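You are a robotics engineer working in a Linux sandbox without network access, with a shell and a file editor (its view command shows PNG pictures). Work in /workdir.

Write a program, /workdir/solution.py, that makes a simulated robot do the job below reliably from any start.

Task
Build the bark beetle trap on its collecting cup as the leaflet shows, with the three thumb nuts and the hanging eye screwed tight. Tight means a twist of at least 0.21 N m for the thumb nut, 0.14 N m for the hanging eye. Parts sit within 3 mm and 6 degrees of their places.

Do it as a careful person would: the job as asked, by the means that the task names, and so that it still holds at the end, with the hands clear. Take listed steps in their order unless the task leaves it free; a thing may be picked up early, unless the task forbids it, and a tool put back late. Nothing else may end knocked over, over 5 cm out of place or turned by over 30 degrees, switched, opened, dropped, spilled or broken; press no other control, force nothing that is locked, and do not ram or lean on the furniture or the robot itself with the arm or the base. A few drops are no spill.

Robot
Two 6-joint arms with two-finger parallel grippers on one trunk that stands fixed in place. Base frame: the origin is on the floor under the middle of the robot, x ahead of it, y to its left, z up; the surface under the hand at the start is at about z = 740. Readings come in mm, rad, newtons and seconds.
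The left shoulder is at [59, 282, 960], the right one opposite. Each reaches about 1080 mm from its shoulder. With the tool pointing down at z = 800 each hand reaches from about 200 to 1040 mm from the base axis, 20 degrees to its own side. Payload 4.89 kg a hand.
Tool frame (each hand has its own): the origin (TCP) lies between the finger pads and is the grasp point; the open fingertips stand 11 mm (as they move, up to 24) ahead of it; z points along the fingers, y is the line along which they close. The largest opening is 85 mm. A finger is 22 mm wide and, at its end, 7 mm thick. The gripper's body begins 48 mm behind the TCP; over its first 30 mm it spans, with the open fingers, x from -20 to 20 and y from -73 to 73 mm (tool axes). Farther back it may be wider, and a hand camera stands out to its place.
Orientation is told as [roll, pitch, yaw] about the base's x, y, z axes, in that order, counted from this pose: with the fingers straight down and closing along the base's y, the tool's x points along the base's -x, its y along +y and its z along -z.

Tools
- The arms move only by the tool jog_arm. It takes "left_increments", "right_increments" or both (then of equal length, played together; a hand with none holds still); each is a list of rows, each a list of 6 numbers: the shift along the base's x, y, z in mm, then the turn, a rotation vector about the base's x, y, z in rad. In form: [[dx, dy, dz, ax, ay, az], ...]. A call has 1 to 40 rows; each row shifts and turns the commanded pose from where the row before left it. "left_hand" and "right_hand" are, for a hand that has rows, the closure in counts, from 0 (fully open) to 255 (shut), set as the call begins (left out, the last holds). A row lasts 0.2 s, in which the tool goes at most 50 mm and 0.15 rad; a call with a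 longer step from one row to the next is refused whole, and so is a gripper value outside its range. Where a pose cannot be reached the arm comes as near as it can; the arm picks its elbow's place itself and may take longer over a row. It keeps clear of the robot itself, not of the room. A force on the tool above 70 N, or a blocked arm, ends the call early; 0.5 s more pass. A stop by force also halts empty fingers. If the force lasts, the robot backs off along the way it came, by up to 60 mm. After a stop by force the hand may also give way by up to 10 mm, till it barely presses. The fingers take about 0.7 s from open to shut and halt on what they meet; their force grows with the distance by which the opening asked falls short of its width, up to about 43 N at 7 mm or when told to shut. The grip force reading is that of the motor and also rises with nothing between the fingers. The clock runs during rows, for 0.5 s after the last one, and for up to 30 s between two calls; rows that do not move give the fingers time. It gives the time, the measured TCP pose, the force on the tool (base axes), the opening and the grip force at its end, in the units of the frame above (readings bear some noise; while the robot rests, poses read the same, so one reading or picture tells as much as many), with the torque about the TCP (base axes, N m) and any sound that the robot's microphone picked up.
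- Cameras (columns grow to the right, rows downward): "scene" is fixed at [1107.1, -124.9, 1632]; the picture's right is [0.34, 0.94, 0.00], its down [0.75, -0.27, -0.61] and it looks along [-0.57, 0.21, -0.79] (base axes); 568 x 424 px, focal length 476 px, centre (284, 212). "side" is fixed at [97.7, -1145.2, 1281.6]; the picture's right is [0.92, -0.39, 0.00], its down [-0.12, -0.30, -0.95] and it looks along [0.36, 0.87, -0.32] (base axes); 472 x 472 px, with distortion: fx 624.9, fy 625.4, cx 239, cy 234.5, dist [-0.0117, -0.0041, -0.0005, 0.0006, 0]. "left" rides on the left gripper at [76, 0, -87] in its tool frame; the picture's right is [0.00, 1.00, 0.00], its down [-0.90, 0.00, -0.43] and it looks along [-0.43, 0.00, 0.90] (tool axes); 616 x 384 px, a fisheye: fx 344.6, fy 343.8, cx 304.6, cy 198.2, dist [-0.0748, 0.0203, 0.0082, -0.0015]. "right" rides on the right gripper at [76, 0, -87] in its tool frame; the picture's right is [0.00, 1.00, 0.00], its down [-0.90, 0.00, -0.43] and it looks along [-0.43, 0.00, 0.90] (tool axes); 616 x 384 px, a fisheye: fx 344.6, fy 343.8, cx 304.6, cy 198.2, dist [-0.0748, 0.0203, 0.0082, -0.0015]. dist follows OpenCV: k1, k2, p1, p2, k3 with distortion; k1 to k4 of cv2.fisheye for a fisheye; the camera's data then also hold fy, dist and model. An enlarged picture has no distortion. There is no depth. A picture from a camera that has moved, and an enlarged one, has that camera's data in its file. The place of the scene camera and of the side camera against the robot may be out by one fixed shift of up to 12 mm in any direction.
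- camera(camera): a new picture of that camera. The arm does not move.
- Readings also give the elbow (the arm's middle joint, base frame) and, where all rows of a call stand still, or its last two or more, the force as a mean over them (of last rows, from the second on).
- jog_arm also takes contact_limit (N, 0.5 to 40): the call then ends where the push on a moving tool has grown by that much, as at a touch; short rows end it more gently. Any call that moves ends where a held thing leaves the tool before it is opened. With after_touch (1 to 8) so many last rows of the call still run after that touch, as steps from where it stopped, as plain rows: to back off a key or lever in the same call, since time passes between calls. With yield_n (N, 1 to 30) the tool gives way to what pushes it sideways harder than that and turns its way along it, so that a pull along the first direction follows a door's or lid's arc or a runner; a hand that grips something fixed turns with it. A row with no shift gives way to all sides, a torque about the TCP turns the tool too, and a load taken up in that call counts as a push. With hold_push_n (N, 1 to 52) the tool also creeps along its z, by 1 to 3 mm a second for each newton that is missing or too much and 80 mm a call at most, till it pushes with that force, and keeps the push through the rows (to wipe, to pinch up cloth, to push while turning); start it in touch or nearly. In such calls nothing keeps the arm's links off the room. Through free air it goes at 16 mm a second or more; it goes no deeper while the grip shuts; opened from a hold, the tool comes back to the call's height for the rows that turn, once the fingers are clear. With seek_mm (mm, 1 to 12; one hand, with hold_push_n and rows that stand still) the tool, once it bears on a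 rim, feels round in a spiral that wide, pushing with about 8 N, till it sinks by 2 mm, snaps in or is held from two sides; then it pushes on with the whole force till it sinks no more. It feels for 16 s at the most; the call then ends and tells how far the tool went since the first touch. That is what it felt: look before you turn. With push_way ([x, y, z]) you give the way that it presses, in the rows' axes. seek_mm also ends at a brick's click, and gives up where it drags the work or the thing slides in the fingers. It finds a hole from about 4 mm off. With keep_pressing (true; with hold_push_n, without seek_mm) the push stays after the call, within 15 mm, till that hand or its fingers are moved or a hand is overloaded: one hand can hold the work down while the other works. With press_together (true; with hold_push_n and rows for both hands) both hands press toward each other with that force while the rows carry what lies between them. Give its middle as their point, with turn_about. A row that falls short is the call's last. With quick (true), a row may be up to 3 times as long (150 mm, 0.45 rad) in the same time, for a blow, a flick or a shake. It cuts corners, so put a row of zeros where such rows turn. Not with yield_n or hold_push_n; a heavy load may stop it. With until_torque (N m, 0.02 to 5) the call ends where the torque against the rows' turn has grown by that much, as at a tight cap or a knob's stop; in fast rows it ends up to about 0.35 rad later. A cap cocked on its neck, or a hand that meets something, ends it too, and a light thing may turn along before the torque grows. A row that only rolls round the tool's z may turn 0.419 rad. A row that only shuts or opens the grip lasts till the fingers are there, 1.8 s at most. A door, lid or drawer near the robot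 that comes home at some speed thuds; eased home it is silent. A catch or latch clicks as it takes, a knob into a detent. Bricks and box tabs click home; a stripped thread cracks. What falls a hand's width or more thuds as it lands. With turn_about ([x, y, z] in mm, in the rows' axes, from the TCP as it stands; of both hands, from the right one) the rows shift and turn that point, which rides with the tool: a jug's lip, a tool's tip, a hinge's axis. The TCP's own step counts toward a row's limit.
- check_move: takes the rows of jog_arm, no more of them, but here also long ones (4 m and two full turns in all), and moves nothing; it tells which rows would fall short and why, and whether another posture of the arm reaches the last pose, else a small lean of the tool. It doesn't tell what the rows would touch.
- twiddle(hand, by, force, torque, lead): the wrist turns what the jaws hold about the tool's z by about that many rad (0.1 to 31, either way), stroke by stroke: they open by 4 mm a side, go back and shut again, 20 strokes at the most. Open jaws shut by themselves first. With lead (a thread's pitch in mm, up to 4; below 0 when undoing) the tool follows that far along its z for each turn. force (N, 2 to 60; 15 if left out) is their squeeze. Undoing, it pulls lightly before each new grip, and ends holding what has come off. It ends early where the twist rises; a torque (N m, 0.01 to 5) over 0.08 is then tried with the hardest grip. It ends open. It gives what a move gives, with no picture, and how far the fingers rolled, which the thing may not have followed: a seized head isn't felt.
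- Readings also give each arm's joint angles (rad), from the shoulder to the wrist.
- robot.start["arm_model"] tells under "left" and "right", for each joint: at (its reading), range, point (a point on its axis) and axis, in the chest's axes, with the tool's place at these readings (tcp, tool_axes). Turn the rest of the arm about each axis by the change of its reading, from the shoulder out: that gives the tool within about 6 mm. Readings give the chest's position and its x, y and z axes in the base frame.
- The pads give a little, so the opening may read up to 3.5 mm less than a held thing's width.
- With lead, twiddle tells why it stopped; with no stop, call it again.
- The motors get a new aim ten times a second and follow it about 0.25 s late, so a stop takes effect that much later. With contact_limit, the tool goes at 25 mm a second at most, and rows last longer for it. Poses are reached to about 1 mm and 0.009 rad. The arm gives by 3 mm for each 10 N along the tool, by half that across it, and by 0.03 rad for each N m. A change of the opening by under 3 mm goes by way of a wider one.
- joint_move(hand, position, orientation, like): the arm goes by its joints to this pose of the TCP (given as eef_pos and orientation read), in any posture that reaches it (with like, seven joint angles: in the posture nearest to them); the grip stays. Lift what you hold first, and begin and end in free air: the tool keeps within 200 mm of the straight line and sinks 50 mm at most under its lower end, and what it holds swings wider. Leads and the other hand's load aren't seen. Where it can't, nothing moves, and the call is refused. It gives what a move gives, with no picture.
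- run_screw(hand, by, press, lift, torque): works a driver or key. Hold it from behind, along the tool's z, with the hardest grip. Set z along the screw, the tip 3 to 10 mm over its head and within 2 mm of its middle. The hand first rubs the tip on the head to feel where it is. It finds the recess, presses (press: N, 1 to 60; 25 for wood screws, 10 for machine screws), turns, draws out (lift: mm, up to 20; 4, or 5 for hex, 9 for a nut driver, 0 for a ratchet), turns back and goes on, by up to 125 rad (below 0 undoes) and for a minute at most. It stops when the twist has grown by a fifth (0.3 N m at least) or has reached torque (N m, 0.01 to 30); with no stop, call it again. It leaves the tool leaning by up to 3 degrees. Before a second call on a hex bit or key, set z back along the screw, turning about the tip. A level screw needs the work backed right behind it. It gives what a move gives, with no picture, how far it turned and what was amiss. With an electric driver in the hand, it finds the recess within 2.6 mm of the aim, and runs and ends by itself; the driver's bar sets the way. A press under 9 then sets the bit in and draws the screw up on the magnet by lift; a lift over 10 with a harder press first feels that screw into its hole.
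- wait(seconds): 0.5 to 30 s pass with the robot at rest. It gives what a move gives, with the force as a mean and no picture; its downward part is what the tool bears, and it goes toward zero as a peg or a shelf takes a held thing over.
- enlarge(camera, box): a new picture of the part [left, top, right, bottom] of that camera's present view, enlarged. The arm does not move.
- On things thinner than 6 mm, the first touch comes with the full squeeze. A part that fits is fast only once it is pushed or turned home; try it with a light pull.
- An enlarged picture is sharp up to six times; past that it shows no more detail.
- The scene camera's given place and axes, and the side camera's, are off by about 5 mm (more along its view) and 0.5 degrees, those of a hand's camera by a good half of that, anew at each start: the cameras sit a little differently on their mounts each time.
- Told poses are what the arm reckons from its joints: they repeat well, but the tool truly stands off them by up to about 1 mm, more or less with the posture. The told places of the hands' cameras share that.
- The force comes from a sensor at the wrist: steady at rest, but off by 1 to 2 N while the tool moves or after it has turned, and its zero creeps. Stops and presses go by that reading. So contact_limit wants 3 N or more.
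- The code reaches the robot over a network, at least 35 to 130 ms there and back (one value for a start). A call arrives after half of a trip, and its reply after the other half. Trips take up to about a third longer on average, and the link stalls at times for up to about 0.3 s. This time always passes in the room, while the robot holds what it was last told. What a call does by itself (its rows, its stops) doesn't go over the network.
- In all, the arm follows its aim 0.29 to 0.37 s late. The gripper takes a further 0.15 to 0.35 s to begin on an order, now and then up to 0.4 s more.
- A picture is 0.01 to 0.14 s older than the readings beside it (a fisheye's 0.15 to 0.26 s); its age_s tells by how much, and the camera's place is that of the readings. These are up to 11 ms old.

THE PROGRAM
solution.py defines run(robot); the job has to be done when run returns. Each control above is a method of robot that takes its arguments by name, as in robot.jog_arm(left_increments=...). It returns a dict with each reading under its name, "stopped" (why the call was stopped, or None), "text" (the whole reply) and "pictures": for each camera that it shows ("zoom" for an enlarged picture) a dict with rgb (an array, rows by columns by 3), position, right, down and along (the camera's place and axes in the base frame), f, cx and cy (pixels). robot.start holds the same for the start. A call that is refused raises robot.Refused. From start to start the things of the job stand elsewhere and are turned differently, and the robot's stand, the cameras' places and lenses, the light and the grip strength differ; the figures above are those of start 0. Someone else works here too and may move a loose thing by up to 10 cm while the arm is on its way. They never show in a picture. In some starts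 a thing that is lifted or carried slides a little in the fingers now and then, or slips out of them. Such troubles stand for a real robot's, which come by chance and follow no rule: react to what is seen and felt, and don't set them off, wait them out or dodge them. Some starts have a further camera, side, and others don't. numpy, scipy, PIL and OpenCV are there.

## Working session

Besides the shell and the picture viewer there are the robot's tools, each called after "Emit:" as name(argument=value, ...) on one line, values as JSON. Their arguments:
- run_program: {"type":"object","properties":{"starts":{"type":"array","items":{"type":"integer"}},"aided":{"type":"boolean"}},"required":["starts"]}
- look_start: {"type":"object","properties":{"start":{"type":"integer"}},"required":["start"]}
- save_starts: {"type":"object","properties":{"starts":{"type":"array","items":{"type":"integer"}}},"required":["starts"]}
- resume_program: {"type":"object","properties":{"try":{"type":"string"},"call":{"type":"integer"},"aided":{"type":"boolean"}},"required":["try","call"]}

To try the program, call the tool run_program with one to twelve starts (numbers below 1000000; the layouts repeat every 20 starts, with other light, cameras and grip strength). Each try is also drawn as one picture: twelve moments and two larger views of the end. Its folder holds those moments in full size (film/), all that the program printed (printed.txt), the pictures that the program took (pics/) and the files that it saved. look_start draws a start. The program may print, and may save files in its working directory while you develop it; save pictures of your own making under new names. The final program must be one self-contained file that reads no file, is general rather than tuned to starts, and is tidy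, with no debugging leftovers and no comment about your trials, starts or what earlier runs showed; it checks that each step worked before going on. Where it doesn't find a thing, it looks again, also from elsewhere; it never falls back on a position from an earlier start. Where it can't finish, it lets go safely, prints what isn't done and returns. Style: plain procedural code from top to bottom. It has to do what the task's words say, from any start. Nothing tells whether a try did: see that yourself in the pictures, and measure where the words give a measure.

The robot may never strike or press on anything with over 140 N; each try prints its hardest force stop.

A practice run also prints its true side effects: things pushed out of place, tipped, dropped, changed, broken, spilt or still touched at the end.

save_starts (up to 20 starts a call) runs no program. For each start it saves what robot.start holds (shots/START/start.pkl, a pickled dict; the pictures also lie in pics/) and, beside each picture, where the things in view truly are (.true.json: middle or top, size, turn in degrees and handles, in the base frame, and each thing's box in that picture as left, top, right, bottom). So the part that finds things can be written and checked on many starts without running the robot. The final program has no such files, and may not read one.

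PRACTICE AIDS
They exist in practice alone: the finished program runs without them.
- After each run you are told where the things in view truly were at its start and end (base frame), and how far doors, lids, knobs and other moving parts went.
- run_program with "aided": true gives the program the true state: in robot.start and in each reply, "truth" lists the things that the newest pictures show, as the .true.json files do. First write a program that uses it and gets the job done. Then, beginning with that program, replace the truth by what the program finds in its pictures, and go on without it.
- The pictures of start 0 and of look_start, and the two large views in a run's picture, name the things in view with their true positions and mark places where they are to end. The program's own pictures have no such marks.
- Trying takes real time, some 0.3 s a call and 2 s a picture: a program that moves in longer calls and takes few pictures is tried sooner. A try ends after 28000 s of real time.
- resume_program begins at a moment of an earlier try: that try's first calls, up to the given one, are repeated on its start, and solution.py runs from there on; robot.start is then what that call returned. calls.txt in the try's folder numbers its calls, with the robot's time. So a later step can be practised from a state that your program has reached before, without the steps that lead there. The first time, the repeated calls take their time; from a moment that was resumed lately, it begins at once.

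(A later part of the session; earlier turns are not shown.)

Emit:
resume_program(try="017_start0", call=389)

```text
start 0: the program ran to its end; ended at 1260 s after 187 calls; force stops 0; side effects: none; picture: runs/020_start0/film.png
truly, at the start (base frame, mm): collecting cup middle [593.0, 102.0, 868.0], turned -85.0 degrees; trap funnel middle [469.0, 496.0, 772.0], turned -59.0 degrees; trap funnel middle [434.0, 286.0, 772.0], turned -1.0 degrees; trap funnel middle [642.0, 316.0, 772.0], turned -59.0 degrees; short spacer middle [373.0, -271.0, 760.0], turned -12.0 degrees; short spacer middle [533.0, -344.0, 760.0], turned -145.0 degrees; short spacer middle [700.0, -222.0, 760.0], turned 40.0 degrees; short spacer middle [718.0, 90.0, 760.0], turned -171.0 degrees; short spacer middle [385.0, -212.0, 760.0], turned -143.0 degrees; short spacer middle [697.0, -42.0, 760.0], turned 12.0 degrees; long spacer middle [650.0, -125.0, 769.0], turned 139.0 degrees; long spacer middle [471.0, 138.0, 765.0], turned -16.0 degrees; long spacer middle [651.0, -43.0, 769.0], turned 111.0 degrees; drain sieve middle [457.0, -243.0, 756.0], turned -90.0 degrees; lure holder middle [480.0, -93.0, 755.0], turned -90.0 degrees; lure vial middle [442.0, -347.0, 760.0], turned -11.0 degrees
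truly, at the end (base frame, mm): collecting cup middle [595.0, 98.0, 868.0], turned -111.0 degrees; trap funnel middle [592.0, 99.0, 850.0], turned -111.0 degrees; trap funnel middle [579.0, 115.0, 894.0], turned 9.0 degrees; trap funnel middle [592.0, 99.0, 806.0], turned -111.0 degrees; short spacer middle [527.0, 59.0, 854.0], turned -21.0 degrees; short spacer middle [645.0, 78.0, 898.0], turned -139.0 degrees; short spacer middle [570.0, 172.0, 898.0], turned 36.0 degrees; short spacer middle [526.0, 59.0, 898.0], turned 180.0 degrees; short spacer middle [570.0, 172.0, 854.0], turned -156.0 degrees; short spacer middle [645.0, 78.0, 854.0], turned -6.0 degrees; long spacer middle [570.0, 172.0, 951.0], turned 151.0 degrees; long spacer middle [526.0, 59.0, 951.0], turned -21.0 degrees; long spacer middle [646.0, 78.0, 951.0], turned 74.0 degrees; drain sieve middle [581.0, 103.0, 759.0], turned -68.0 degrees; lure holder middle [597.0, 97.0, 933.0], turned -111.0 degrees; trap roof middle [581.0, 103.0, 998.0], turned -111.0 degrees
-2.92 10.53 14.75]
  fit541_027_measure_hold 0.94 [  1.41  -0.19  -1.68  -0.53 -13.37  16.35]
  fit542_028_run 0.89 [-0.9  -0.64  0.73 -1.04  0.73 -0.  ]
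touch 1192.1 z 274.8 roll 0.02 [-2.7, -0.1, -0.9] 0.01 8.0 stopped in row 10 (right hand): the force on the tool changed by as much as was asked; the commanded pose now lies on the row's line, as far along as the tool got
fwd 1194.9 z 274.5 roll 2.75 [-1.3, -3.5, -1.4] -0.08 8.0 
back 1198.3 z 274.9 roll -0.39 [1.8, 1.0, 0.1] 0.01 52.0 
  fit547_029_see 0.75 [ 0.11 -0.17 -3.15  2.48  0.46 28.21]
   seen [ -0.16  -1.06 271.77] 0.75 04:34:52
fwd 1203.0 z 274.4 roll 2.75 [-3.4, -5.8, 0.7] -0.1 8.0 
back 1206.6 z 274.2 roll -0.39 [-1.0, -0.6, 0.4] 0.0 52.4 
fwd 1210.8 z 274.9 roll 2.75 [-3.6, -2.3, 3.6] -0.1 8.0 
back 1215.0 z 273.2 roll -0.4 [0.3, 0.4, -0.4] 0.0 52.4 
fwd 1219.4 z 274.0 roll 2.75 [-3.4, -3.3, 3.3] -0.09 8.0 
back 1222.8 z 273.6 roll -0.39 [-0.2, 0.1, 0.6] 0.0 52.4 
  fit554_030_see 0.73 [ -2.04  -0.78  -3.02  -9.03 -17.5   21.71]
   seen [ -1.93  -0.96 270.6 ] 0.73 04:37:20
fwd 1227.6 z 273.8 roll 2.75 [-4.2, -3.3, 3.2] -0.08 8.0 
back 1232.1 z 272.6 roll -0.39 [-0.2, 0.5, 0.1] 0.01 52.0 
fwd 1236.7 z 273.3 roll 2.75 [-4.4, -4.1, 2.8] -0.06 8.0 
back 1241.2 z 272.2 roll -0.4 [-0.1, 0.4, -0.1] 0.01 52.0 
fwd 1243.2 z 272.0 roll -0.11 [0.9, -1.1, -0.3] -0.12 8.0 stopped in row 4 (right hand): the torque grew by the amount asked; the commanded pose is now the measured one
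open 1244.8 z 271.9 roll -0.14 [0.5, -0.8, -0.9] -0.02 52.4 
  fit561_031_see 0.82 [-1.17 -2.05 -2.82  9.    0.04 26.05]
   seen [ -1.87  -1.11 269.1 ] 0.82 04:39:38
shut 1246.8 z 272.1 roll -0.14 [3.0, -1.3, -0.3] -0.05 8.0 
step 1247.8 z 272.0 roll -0.11 [2.6, -1.2, 0.7] 0.12 8.0 
step 1248.8 z 272.1 roll -0.07 [2.0, -1.4, 0.7] 0.16 8.0 
step 1249.7 z 272.0 roll -0.03 [3.1, -1.2, 0.4] 0.18 8.0 
step 1250.7 z 272.1 roll 0.02 [1.1, -3.6, -0.2] 0.03 8.0 
step 1251.7 z 272.2 roll 0.05 [0.1, -3.0, 0.0] 0.2 8.0 
step 1252.7 z 272.2 roll 0.09 [-0.8, -2.1, -0.1] 0.11 8.0 
step 1253.7 z 272.1 roll 0.13 [-0.6, 1.9, 0.1] 0.19 8.0 
step 1254.7 z 272.0 roll 0.17 [2.1, -0.9, -0.2] 0.21 8.0 
step 1255.6 z 272.2 roll 0.21 [-0.7, -2.7, -0.6] 0.21 8.0 
step 1256.6 z 272.2 roll 0.25 [-1.2, 0.7, -0.3] 0.2 8.0 
open 1258.4 z 272.3 roll 0.26 [0.0, -0.4, 0.1] -0.03 52.4 
  fit574_032_see 0.83 [-2.64 -0.62 -2.75 -8.1  -9.17 18.15]
   seen [ -3.97   0.42 269.57] 0.83 04:41:25
  fit576_033_screw 0.24 [  -2.18    0.72    0.12   -0.23   -0.63 -111.59]
```

```bash
cd /workdir; sed 's/  */ /g;s/, / /g' runs/020_start0/printed.txt | grep -v _see | head -n 125
```

```text
03:55:48
touch 820.9 z 245.8 roll 0.04 [0.4 -0.9 -0.2] 0.0 27.6 stopped in row 15 (right hand): the force on the tool changed by as much as was asked; the commanded pose now lies on the row's line as far along as the tool got
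fwd 823.6 z 245.5 roll 2.75 [1.5 -4.3 0.8] -0.05 27.6 
back 828.0 z 244.2 roll -2.75 [0.7 3.0 -1.3] 0.07 40.4 
 seen [ 70.62 0.49 245.15] 0.91 03:57:42
fwd 835.4 z 244.2 roll 2.74 [-1.3 -6.6 -0.4] -0.16 27.6 
back 839.8 z 245.0 roll -2.75 [0.8 0.0 1.1] 0.02 40.0 
fwd 845.8 z 245.0 roll 2.74 [-0.3 -7.3 0.4] -0.15 27.2 
back 850.2 z 243.7 roll -2.75 [0.5 -0.3 0.4] 0.0 40.0 
fwd 855.0 z 245.0 roll 0.61 [-0.8 -3.2 -1.4] -0.11 26.0 stopped in row 17 (right hand): the held thing left the tool; the commanded pose is now the measured one
open 857.3 z 244.5 roll 0.59 [-1.1 -2.5 0.3] -0.1 39.6 
 seen [ 74.93 -1.01 243.2 ] 0.87 04:06:23
shut 858.9 z 244.5 roll 0.59 [-0.4 -1.3 0.6] -0.09 26.0 
step 859.9 z 244.5 roll 0.63 [-1.2 -2.3 0.3] -0.06 26.0 
step 860.9 z 244.5 roll 0.68 [-1.8 -2.4 0.1] -0.06 26.0 
step 861.9 z 244.5 roll 0.71 [0.1 -2.7 0.7] -0.06 26.0 
step 862.9 z 244.6 roll 0.75 [-0.3 -3.0 0.3] -0.07 26.0 
step 863.8 z 244.5 roll 0.79 [-1.1 -2.6 0.4] -0.07 25.6 
step 864.8 z 244.9 roll 0.83 [0.2 -1.4 1.8] -0.06 26.0 
step 865.8 z 244.6 roll 0.87 [0.4 -2.1 1.4] -0.07 25.6 
step 866.8 z 244.8 roll 0.91 [0.5 -1.6 0.8] -0.07 25.6 
step 867.8 z 244.7 roll 0.95 [-0.1 -3.8 1.5] -0.08 25.6 
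step 868.8 z 244.7 roll 0.99 [0.4 -1.6 1.0] -0.08 25.6 
open 870.1 z 244.5 roll 1.0 [-1.1 -3.5 1.2] -0.12 40.0 
 seen [ 75.25 -2.35 243.55] 0.87 04:09:22
 fit415_004_screw 0.19 [ 1.04 -0.93 0.07 0.08 0.32 -32.64]
 fit418_005_locate 0.96 [ 0.47 0.14 -1.08 1.76 -5.36 260.13]
 fit426_006_measure_hold 0.85 [-0.09 -0.27 0.2 -7.54 3.06 14.48]
 fit427_007_measure_rods 0.44 [ 5.42 -1.63 0.11 -0.39 0.56 4.23]
 fit428_008_measure_rods 0.86 [ 0.07 -0.06 0.01 0. 0. -0.04]
 off [-0.6 -0.18 -0.3 0.36 0.53 12.87]
touch 901.7 z 245.4 roll -0.45 [0.2 1.4 0.3] 0.0 26.0 stopped in row 15 (right hand): the force on the tool changed by as much as was asked; the commanded pose now lies on the row's line as far along as the tool got
fwd 904.7 z 244.9 roll 2.74 [-1.4 -3.3 -1.9] -0.09 26.0 
back 909.0 z 244.5 roll -2.76 [-0.1 1.6 -0.5] 0.03 40.0 
 seen [-35.46 60.95 244.92] 0.92 04:12:13
fwd 915.2 z 244.0 roll 2.75 [-0.5 -5.1 0.5] -0.14 26.0 
back 919.7 z 243.8 roll -2.75 [1.1 -0.4 0.0] -0.01 39.6 
fwd 926.1 z 243.1 roll 2.74 [-3.0 -4.4 -0.6] -0.12 26.0 
back 930.5 z 242.4 roll -2.76 [-0.1 0.0 0.6] 0.01 39.6 
fwd 936.5 z 242.0 roll 2.74 [-2.0 -4.0 -0.9] -0.15 26.0 
back 940.9 z 241.5 roll -2.75 [0.8 0.0 -0.6] -0.02 39.6 
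 seen [-35.36 61.34 242.24] 0.9 04:17:05
fwd 947.3 z 241.1 roll 2.74 [-2.9 -4.7 0.6] -0.14 26.0 
back 951.8 z 241.0 roll -2.76 [0.6 -0.5 0.2] 0.01 39.6 
fwd 958.2 z 240.6 roll 2.75 [-2.7 -3.0 0.8] -0.13 26.0 
back 962.6 z 239.7 roll -2.76 [-0.2 0.3 0.6] 0.0 39.6 
fwd 968.7 z 239.7 roll 2.74 [-2.4 -5.2 -1.9] -0.15 26.0 
back 973.1 z 239.2 roll -2.76 [-0.2 0.6 0.4] 0.0 39.6 
 seen [-35.47 61.98 239.83] 0.9 04:20:40
fwd 976.2 z 239.1 roll -1.19 [0.3 -0.8 0.7] -0.02 26.8 stopped in row 9 (right hand): the torque grew by the amount asked; the commanded pose is now the measured one
open 977.4 z 239.0 roll -1.2 [-0.7 -0.7 0.6] -0.01 40.4 
 seen [-35.17 61.54 239.92] 0.86 04:21:09
shut 979.2 z 239.1 roll -1.2 [-0.8 -1.1 0.7] 0.0 26.8 
step 980.2 z 239.1 roll -1.17 [-0.4 -0.4 0.8] 0.14 26.8 
step 981.2 z 239.1 roll -1.13 [-1.4 -1.4 0.0] 0.18 26.8 
step 982.2 z 239.1 roll -1.09 [-0.6 -1.0 0.1] 0.21 26.8 
step 983.1 z 239.1 roll -1.05 [-0.7 -0.8 0.3] 0.22 26.8 
step 984.1 z 239.1 roll -1.01 [-0.8 -1.2 0.7] 0.24 26.8 
step 985.1 z 239.1 roll -0.97 [-0.9 -1.6 -0.2] 0.28 26.8 
step 986.1 z 239.1 roll -0.93 [-1.1 -1.0 -0.4] 0.28 26.8 
step 987.2 z 239.1 roll -0.89 [-0.9 -1.0 0.1] 0.36 26.8 
step 988.2 z 239.1 roll -0.85 [-0.1 -1.5 0.9] 0.38 26.8 
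step 989.2 z 239.1 roll -0.81 [1.2 -1.0 0.8] 0.2 26.8 
open 990.6 z 239.1 roll -0.8 [-0.6 -1.1 -0.5] -0.02 40.8 
 seen [-34.35 61.63 239.79] 0.87 04:22:35
 fit466_014_screw 0.45 [ 0.31 1.54 0.36 -0.69 0.22 -24.24]
 fit469_015_locate 0.96 [ 0.49 0.21 -0.67 2.93 -5.7 141.94]
 fit477_016_measure_hold 0.89 [-0.23 -0.28 0.69 -2.14 6.85 -4.25]
 fit478_017_measure_rods 0.50 [ 0.92 -0.37 -0.07 -0.89 -1.75 -2.29]
 fit479_018_measure_rods 0.84 [ 0.09 0.27 0.01 -0. 0. -0.11]
 off [ 0.44 0.43 0.06 -3.96 4.89 3.47]
touch 1020.0 z 254.9 roll -0.1 [-0.3 -0.1 -2.0] 0.01 27.6 stopped in row 8 (right hand): the force on the tool changed by as much as was asked; the commanded pose now lies on the row's line as far along as the tool got
fwd 1022.8 z 255.0 roll 2.75 [-1.7 -3.8 -0.1] -0.12 27.6 
back 1027.3 z 254.4 roll -2.75 [0.5 2.4 0.6] 0.05 40.4 
 seen [-34.51 -60.37 246. ] 0.9 04:23:22
fwd 1033.5 z 254.5 roll 2.75 [-1.7 -6.7 0.2] -0.18 25.6 
back 1037.9 z 253.6 roll -2.75 [0.5 -0.1 -0.4] 0.0 40.4 
fwd 1043.9 z 254.0 roll 2.75 [-1.6 -5.5 2.8] -0.16 25.6 
back 1048.5 z 252.8 roll -2.75 [0.4 0.0 -0.4] 0.01 40.8 
fwd 1054.5 z 253.8 roll 2.75 [-0.8 -5.7 3.8] -0.16 24.8 
back 1058.9 z 251.7 roll -2.75 [0.6 0.2 -0.1] 0.0 39.6 
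 seen [-34.74 -60.22 244.75] 0.89 04:24:49
fwd 1065.3 z 251.8 roll 2.75 [-3.1 -5.5 3.0] -0.15 25.2 
back 1069.7 z 250.4 roll -2.75 [-0.9 -0.1 -0.4] 0.01 40.0 
fwd 1075.7 z 251.5 roll 2.75 [-1.4 -6.4 0.9] -0.17 24.8 
back 1080.0 z 249.9 roll -2.75 [0.8 -0.1 0.8] 0.0 40.0 
fwd 1086.4 z 249.4 roll 2.74 [-2.0 -6.6 -2.3] -0.14 26.0 
back 1090.8 z 248.9 roll -2.75 [-0.2 0.2 -0.5] 0.0 40.0 
 seen [-34.55 -60.66 242.41] 0.92 04:26:55
fwd 1097.0 z 250.4 roll 2.75 [-1.6 -6.7 2.9] -0.16 25.2 
back 1101.4 z 247.8 roll -2.75 [0.1 0.0 0.2] -0.01 40.4 
fwd 1108.4 z 247.3 roll 2.74 [-2.6 -5.4 -2.4] -0.17 28.1 
back 1112.8 z 248.5 roll -2.75 [-0.4 0.0 -1.0] 0.01 40.4 
fwd 1118.7 z 248.9 roll 2.75 [-1.0 -4.7 3.3] -0.16 25.2 
back 1123.1 z 247.2 roll -2.75 [0.3 0.6 0.3] -0.01 40.4 
 seen [-34.64 -61.09 240.07] 0.9 04:29:48
fwd 1129.8 z 248.7 roll 2.75 [-0.7 -5.5 3.6] -0.15 25.6 
back 1134.2 z 246.3 roll -2.76 [-0.3 -1.2 0.5] 0.01 40.4 
fwd 1135.9 z 246.3 roll -2.52 [0.5 0.0 0.4] -0.14 26.8 stopped in row 4 (right hand): the torque grew by the amount asked; the commanded pose is now the measured one
open 1138.0 z 245.2 roll -2.54 [0.6 -0.8 -0.6] 0.01 40.8 
 seen [-36. -60.42 239.97] 0.9 04:31:16
shut 1139.7 z 245.2 roll -2.54 [-0.1 0.2 0.5] 0.0 26.8 
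step 1140.6 z 245.2 roll -2.5 [-0.3 0.6 0.2] -0.08 26.4 
step 1141.6 z 245.3 roll -2.46 [0.1 0.3 0.3] -0.01 26.0 
step 1142.6 z 245.3 roll -2.43 [0.0 -0.1 -0.6] 0.24 26.0 
step 1143.6 z 245.3 roll -2.39 [0.9 0.7 -0.3] 0.25 26.0 
step 1144.6 z 245.3 roll -2.35 [0.2 -0.4 -0.3] 0.26 26.0 
step 1145.6 z 245.3 roll -2.31 [-1.8 2.0 -0.7] 0.31 26.0 
step 1146.5 z 245.3 roll -2.27 [-2.7 1.9 0.0] 0.31 26.0 
step 1147.5 z 245.3 roll -2.23 [-1.7 1.8 -0.1] 0.35 26.0 
step 1148.5 z 245.3 roll -2.19 [-2.1 1.6 1.0] 0.34 26.0 
step 1149.5 z 245.5 roll -2.15 [-2.0 2.5 -0.1] 0.24 26.0 
open 1150.9 z 245.4 roll -2.14 [0.4 0.8 -0.2] 0.0 40.0 
 seen [-33.46 -58.56 245.62] 0.61 04:33:03
 fit526_025_screw 0.36 [ 1.15 2.4 -0.61 -0.34 -0.25 -14.47]
 fit533_026_locate 0.78 [ 0.02 -0.61 -0.54 -2.92 10.53 14.75]
 fit541_027_measure_hold 0.94 [ 1.41 -0.19 -1.68 -0.53 -13.37 16.35]
 fit542_028_run 0.89 [-0.9 -0.64 0.73 -1.04 0.73 -0. ]
touch 1192.1 z 274.8 roll 0.02 [-2.7 -0.1 -0.9] 0.01 8.0 stopped in row 10 (right hand): the force on the tool changed by as much as was asked; the commanded pose now lies on the row's line as far along as the tool got
fwd 1194.9 z 274.5 roll 2.75 [-1.3 -3.5 -1.4] -0.08 8.0 
back 1198.3 z 274.9 roll -0.39 [1.8 1.0 0.1] 0.01 52.0 
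 seen [ -0.16 -1.06 271.77] 0.75 04:34:52
fwd 1203.0 z 274.4 roll 2.75 [-3.4 -5.8 0.7] -0.1 8.0 
back 1206.6 z 274.2 roll -0.39 [-1.0 -0.6 0.4] 0.0 52.4 
fwd 1210.8 z 274.9 roll 2.75 [-3.6 -2.3 3.6] -0.1 8.0 
```

```bash
cd /workdir; wc src/*.py w/*.py w/*.sh; cat src/a_base.py src/b_shapes.py
```

```text
     86     317    2338 src/a_base.py
    123     875    6744 src/b_shapes.py
    207    1290   10264 src/c_vision.py
    198    1344   10657 src/d_survey.py
    215    1255    9767 src/e_arm.py
     73     472    3491 src/f_plan.py
    153     853    7103 src/g_handle.py
      1       1 3367147 w/ck.py
     33     148    2027 w/det.py
      9      27     406 w/ed.py
      7      17     370 w/fv.py
     42      91    1978 w/head.py
     16      44     743 w/lib.py
     12      33     757 w/m.py
     14      50     683 w/mont.py
     24      85    1419 w/off.py
     35     132    2222 w/spy.py
      5      13     285 w/t.py
     27      61    2019 w/t2.py
     25      69    1307 w/x.py
     51     135    3114 w/y.py
      3      16     123 w/build.sh
      8      26     322 w/ck.sh
      4      45     264 w/log.sh
   1371    7399 3435550 total
"""Builds the bark beetle trap on its collecting cup, in the order of the leaflet.

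Lengths are in mm and angles in rad. A pose is a 4 x 4 matrix. A part's own frame has its origin
in the middle of its underside and its z along its axis.
"""
from types import SimpleNamespace

import cv2
import numpy as np
from scipy.optimize import least_squares
from scipy.spatial.transform import Rotation

HANDS = ("left", "right")
SIDE = {"left": 1.0, "right": -1.0}
TABLE = 740.0
TRAY_FLOOR = 4.0
THIRD = 2 * np.pi / 3
ROD_CIRCLE = 70.0
ROD_XY = [(ROD_CIRCLE * np.cos(i * THIRD), ROD_CIRCLE * np.sin(i * THIRD)) for i in range(3)]
ROD_TOP = 256.0
SLEEVE_TOP = 90.0
LUG_BOTTOM = 52.0
PLATE = 4.0
STUD_TOP = 44.0
BOSS_TOP = 34.0
HEIGHT = {"cup": 60.0, "sieve": 24.0, "funnel": 56.0, "short": 40.0, "long": 50.0, "holder": 22.0,
          "vial": 40.0, "roof": STUD_TOP, "nut": 16.0, "eye": 46.0}
RADIUS = {"cup": 84.0, "sieve": 44.0, "funnel": 81.0, "short": 8.0, "long": 8.0, "holder": 81.0,
          "vial": 10.0, "roof": 84.0, "nut": 14.0, "eye": 17.5}

job = SimpleNamespace()


class Setback(Exception):
    """Something did not go as it should; the step may be tried again."""


# ---------------------------------------------------------------- geometry

def pose(position=(0, 0, 0), turn=(0, 0, 0)):
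    result = np.eye(4)
    result[:3, :3] = Rotation.from_rotvec(turn).as_matrix()
    result[:3, 3] = position
    return result


def yawed(angle):
    return pose(turn=(0, 0, angle))


def up(height):
    return pose((0, 0, height))


def apply(frame, points):
    return np.asarray(points, float) @ frame[:3, :3].T + frame[:3, 3]


def inverse(frame):
    return np.linalg.inv(frame)


def unit(vectors):
    return vectors / (np.linalg.norm(vectors, axis=-1, keepdims=True) + 1e-12)


def step_between(first, second):
    """The shift and the turn, in base axes, that lead from one pose to another."""
    turn = Rotation.from_matrix(second[:3, :3] @ first[:3, :3].T).as_rotvec()
    return np.r_[second[:3, 3] - first[:3, 3], turn]


def stepped(frame, step):
    result = pose(turn=step[3:]) @ frame
    result[:3, 3] = frame[:3, 3] + step[:3]
    return result


def apart(first, second):
    return float(np.linalg.norm(first[:2, 3] - second[:2, 3]))


def lean_of(frame):
    return float(np.arccos(np.clip(frame[2, 2], -1, 1)))


# ---------------------------------------------------------------- the shapes of the parts

def shape(drums=(), bores=(), rings=(), bars=(), solids=(), hoop=None, lobes=0.0):
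    """Drums and the bores through them are (x, y, r, bottom, top); solids are drums that only hide edges.
    Rings (x, y, r, z) and bars (two points) are further edges; a hoop (z, radius, tube radius) stands upright.
    Lobes is the depth of twelve waves in the rings, as a share of their radius."""
    return SimpleNamespace(drums=list(drums), bores=list(bores), rings=list(rings), bars=list(bars),
                           solids=list(drums) + list(solids), hoop=hoop, lobes=lobes)


def at_rods(*figures, places=ROD_XY):
    return [(x, y, *figures) for x, y in places]


def spokes(inner, outer, half_width, z):
    return [apply(yawed(i * THIRD), [(inner, y, z), (outer, y, z)])
            for i in range(3) for y in (-half_width, half_width)]


def rods_shape(bare_from, places=ROD_XY, top=ROD_TOP):
    return shape(drums=at_rods(3.0, bare_from, top - 2.0, places=places), rings=at_rods(2.0, top, places=places))


def spacer_shape(length):
    return shape(drums=[(0, 0, 8.0, 0, length)], rings=[(0, 0, 4.4, 0), (0, 0, 4.4, length)])


SHAPES = {
    "cup": shape(drums=at_rods(7.5, 4.0, SLEEVE_TOP) + rods_shape(SLEEVE_TOP).drums, solids=[(0, 0, 51.0, 0, 60.0)],
                 rings=[(0, 0, 52.0, 60.0), (0, 0, 46.7, 60.0)] + rods_shape(SLEEVE_TOP).rings),
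    "sieve": shape(drums=[(0, 0, 7.0, 4.0, 23.0), (0, 0, 42.9, -0.5, 4.0)]),
    "funnel": shape(drums=[(0, 0, 55.0, 39.0, 56.0)] + at_rods(10.5, LUG_BOTTOM, 56.0),
                    bores=[(0, 0, 53.2, 41.0, 56.0)] + at_rods(3.7, 53.2, 56.0),
                    solids=[(0, 0, 52.0, 37.0, 40.0), (0, 0, 34.0, 24.0, 37.0), (0, 0, 15.5, 0, 24.0)]),
    "holder": shape(drums=[(0, 0, 15.0, 0, 22.0)] + at_rods(10.5, 0, PLATE), bores=at_rods(3.7, 1.2, PLATE),
                    bars=spokes(18, 60, 6.0, PLATE), rings=[(0, 0, 11.85, 22.0)]),
    "roof": shape(drums=[(0, 0, 12.8, 15.5, BOSS_TOP - 0.3), (0, 0, 84.0, 1, PLATE), (0, 0, 3.0, BOSS_TOP, STUD_TOP - 1.5)],
                  bores=at_rods(3.7, 1.0, 4.7), rings=[(0, 0, 2.0, STUD_TOP)]),
    "short": spacer_shape(40.0),
    "long": spacer_shape(50.0),
    "vial": shape(drums=[(0, 0, 10.0, 0, 39.5)], rings=[(0, 0, 10.0, 28.0)]),
    "nut": shape(drums=[(0, 0, 13.4, 4.0, 15.0)], rings=[(0, 0, 3.1, 16.0)]),
    "eye": shape(drums=[(0, 0, 11.0, 0, 12.0)], hoop=(29.0, 13.0, 4.5)),
}
CLOSE_SHAPES = dict(SHAPES, nut=shape(rings=[(0, 0, 3.2, 16.0), (0, 0, 12.6, 16.0), (0, 0, 13.45, 15.0), (0, 0, 13.45, 4.0)],
                                      solids=[(0, 0, 12.8, 4.0, 15.0)], lobes=0.04))


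def trap_shape():
    """The cup with all that has been fitted to it."""
    whole = shape()
    for kind, (dx, dy, dz) in [("cup", (0, 0, 0))] + [(part.kind, part.seat[:3, 3]) for part in job.fitted]:
        whole.bars += [bar + (dx, dy, dz) for bar in SHAPES[kind].bars]
        for name in ("drums", "bores", "rings", "solids"):
            getattr(whole, name).extend((x + dx, y + dy, radius, *(z + dz for z in levels))
                                        for x, y, radius, *levels in getattr(SHAPES[kind], name))
    return whole


def hidden_by(form, points, eye):
    """Which points the form's solids hide from the eye; all in the form's frame."""
    hidden = np.zeros(len(points), bool)
    rays = eye - points + 1e-9
    for x, y, radius, bottom, top in form.solids:
        start = points[:, :2] - (x, y)
        a = (rays[:, :2] ** 2).sum(1)
        b = (start * rays[:, :2]).sum(1)
        root = np.sqrt(np.maximum(b * b - a * ((start ** 2).sum(1) - (radius - 0.05) ** 2), 0))
        caps = np.sort((np.array([[bottom + 0.05], [top - 0.05]]) - points[:, 2]) / rays[:, 2], axis=0)
        enters = np.maximum(np.maximum((-b - root) / a, caps[0]), 0)
        leaves = np.minimum(np.minimum((-b + root) / a, caps[1]), 1)
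        blocked = enters < leaves
        for bore in form.bores:
            if bottom <= bore[3] < top and np.hypot(bore[0] - x, bore[1] - y) + bore[2] < radius:
                ends = points[:, :2] + np.array([enters, leaves])[..., None] * rays[:, :2]
                blocked &= np.linalg.norm(ends - bore[:2], axis=2).max(0) > bore[2] + 0.01
        hidden |= blocked
    if form.hoop:
        offsets = hoop_line(form.hoop, 24)[0][None] - points[:, None]
        along = np.maximum((offsets * unit(rays)[:, None]).sum(2), 0)
        gaps = np.linalg.norm(offsets - along[..., None] * unit(rays)[:, None], axis=2)
        hidden |= gaps.min(1) < form.hoop[2] - 0.2
    return hidden


def hoop_line(hoop, count):
    angles = np.linspace(0, 2 * np.pi, count, endpoint=False)
    cos, sin = np.cos(angles), np.sin(angles)
    return np.c_[hoop[1] * cos, 0 * cos, hoop[0] + hoop[1] * sin], np.c_[-sin, 0 * cos, cos]


def outline(form, eye, spacing):
    """Points on the edges that the eye sees, with their directions; all in the form's frame."""
    points, directions = [], []
    rings = form.rings + [(x, y, radius, z) for x, y, radius, *ends in form.drums + form.bores for z in ends]
    bars = list(form.bars)
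    for x, y, radius, bottom, top in form.drums:
        distance = np.hypot(eye[0] - x, eye[1] - y)
        if distance > 1.5 * radius:
            for sign in (-1, 1):
                angle = np.arctan2(eye[1] - y, eye[0] - x) + sign * np.arccos(radius / distance)
                foot = (x + radius * np.cos(angle), y + radius * np.sin(angle))
                bars.append(np.array([(*foot, bottom), (*foot, top)]))
    for x, y, radius, z in rings:
        angles = np.linspace(0, 2 * np.pi, max(14, int(20 * np.sqrt(radius) / spacing)), endpoint=False)
        cos, sin = np.cos(angles), np.sin(angles)
        radii, slope = radius * (1 + form.lobes * np.cos(12 * angles)), -12 * form.lobes * np.sin(12 * angles)
        points.append(np.c_[x + radii * cos, y + radii * sin, z + 0 * cos])
        directions.append(unit(np.c_[slope * cos - sin, slope * sin + cos, 0 * cos]))
    for start, end in bars:
        count = int(np.linalg.norm(np.cross(end - start, unit(eye - end))) / spacing) + 1
        points.append(start + np.outer((np.arange(count) + 0.5) / count, end - start))
        directions.append(np.tile(unit(end - start), (count, 1)))
    if form.hoop:
        middles, tangents = hoop_line(form.hoop, int(2 * np.pi * form.hoop[1] / spacing))
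        for sign in (-1, 1):
            points.append(middles + sign * form.hoop[2] * unit(np.cross(tangents, eye - middles)))
            directions.append(tangents)
    points, directions = np.vstack(points), np.vstack(directions)
    seen = ~hidden_by(form, points, eye)
    return points[seen], directions[seen]
```

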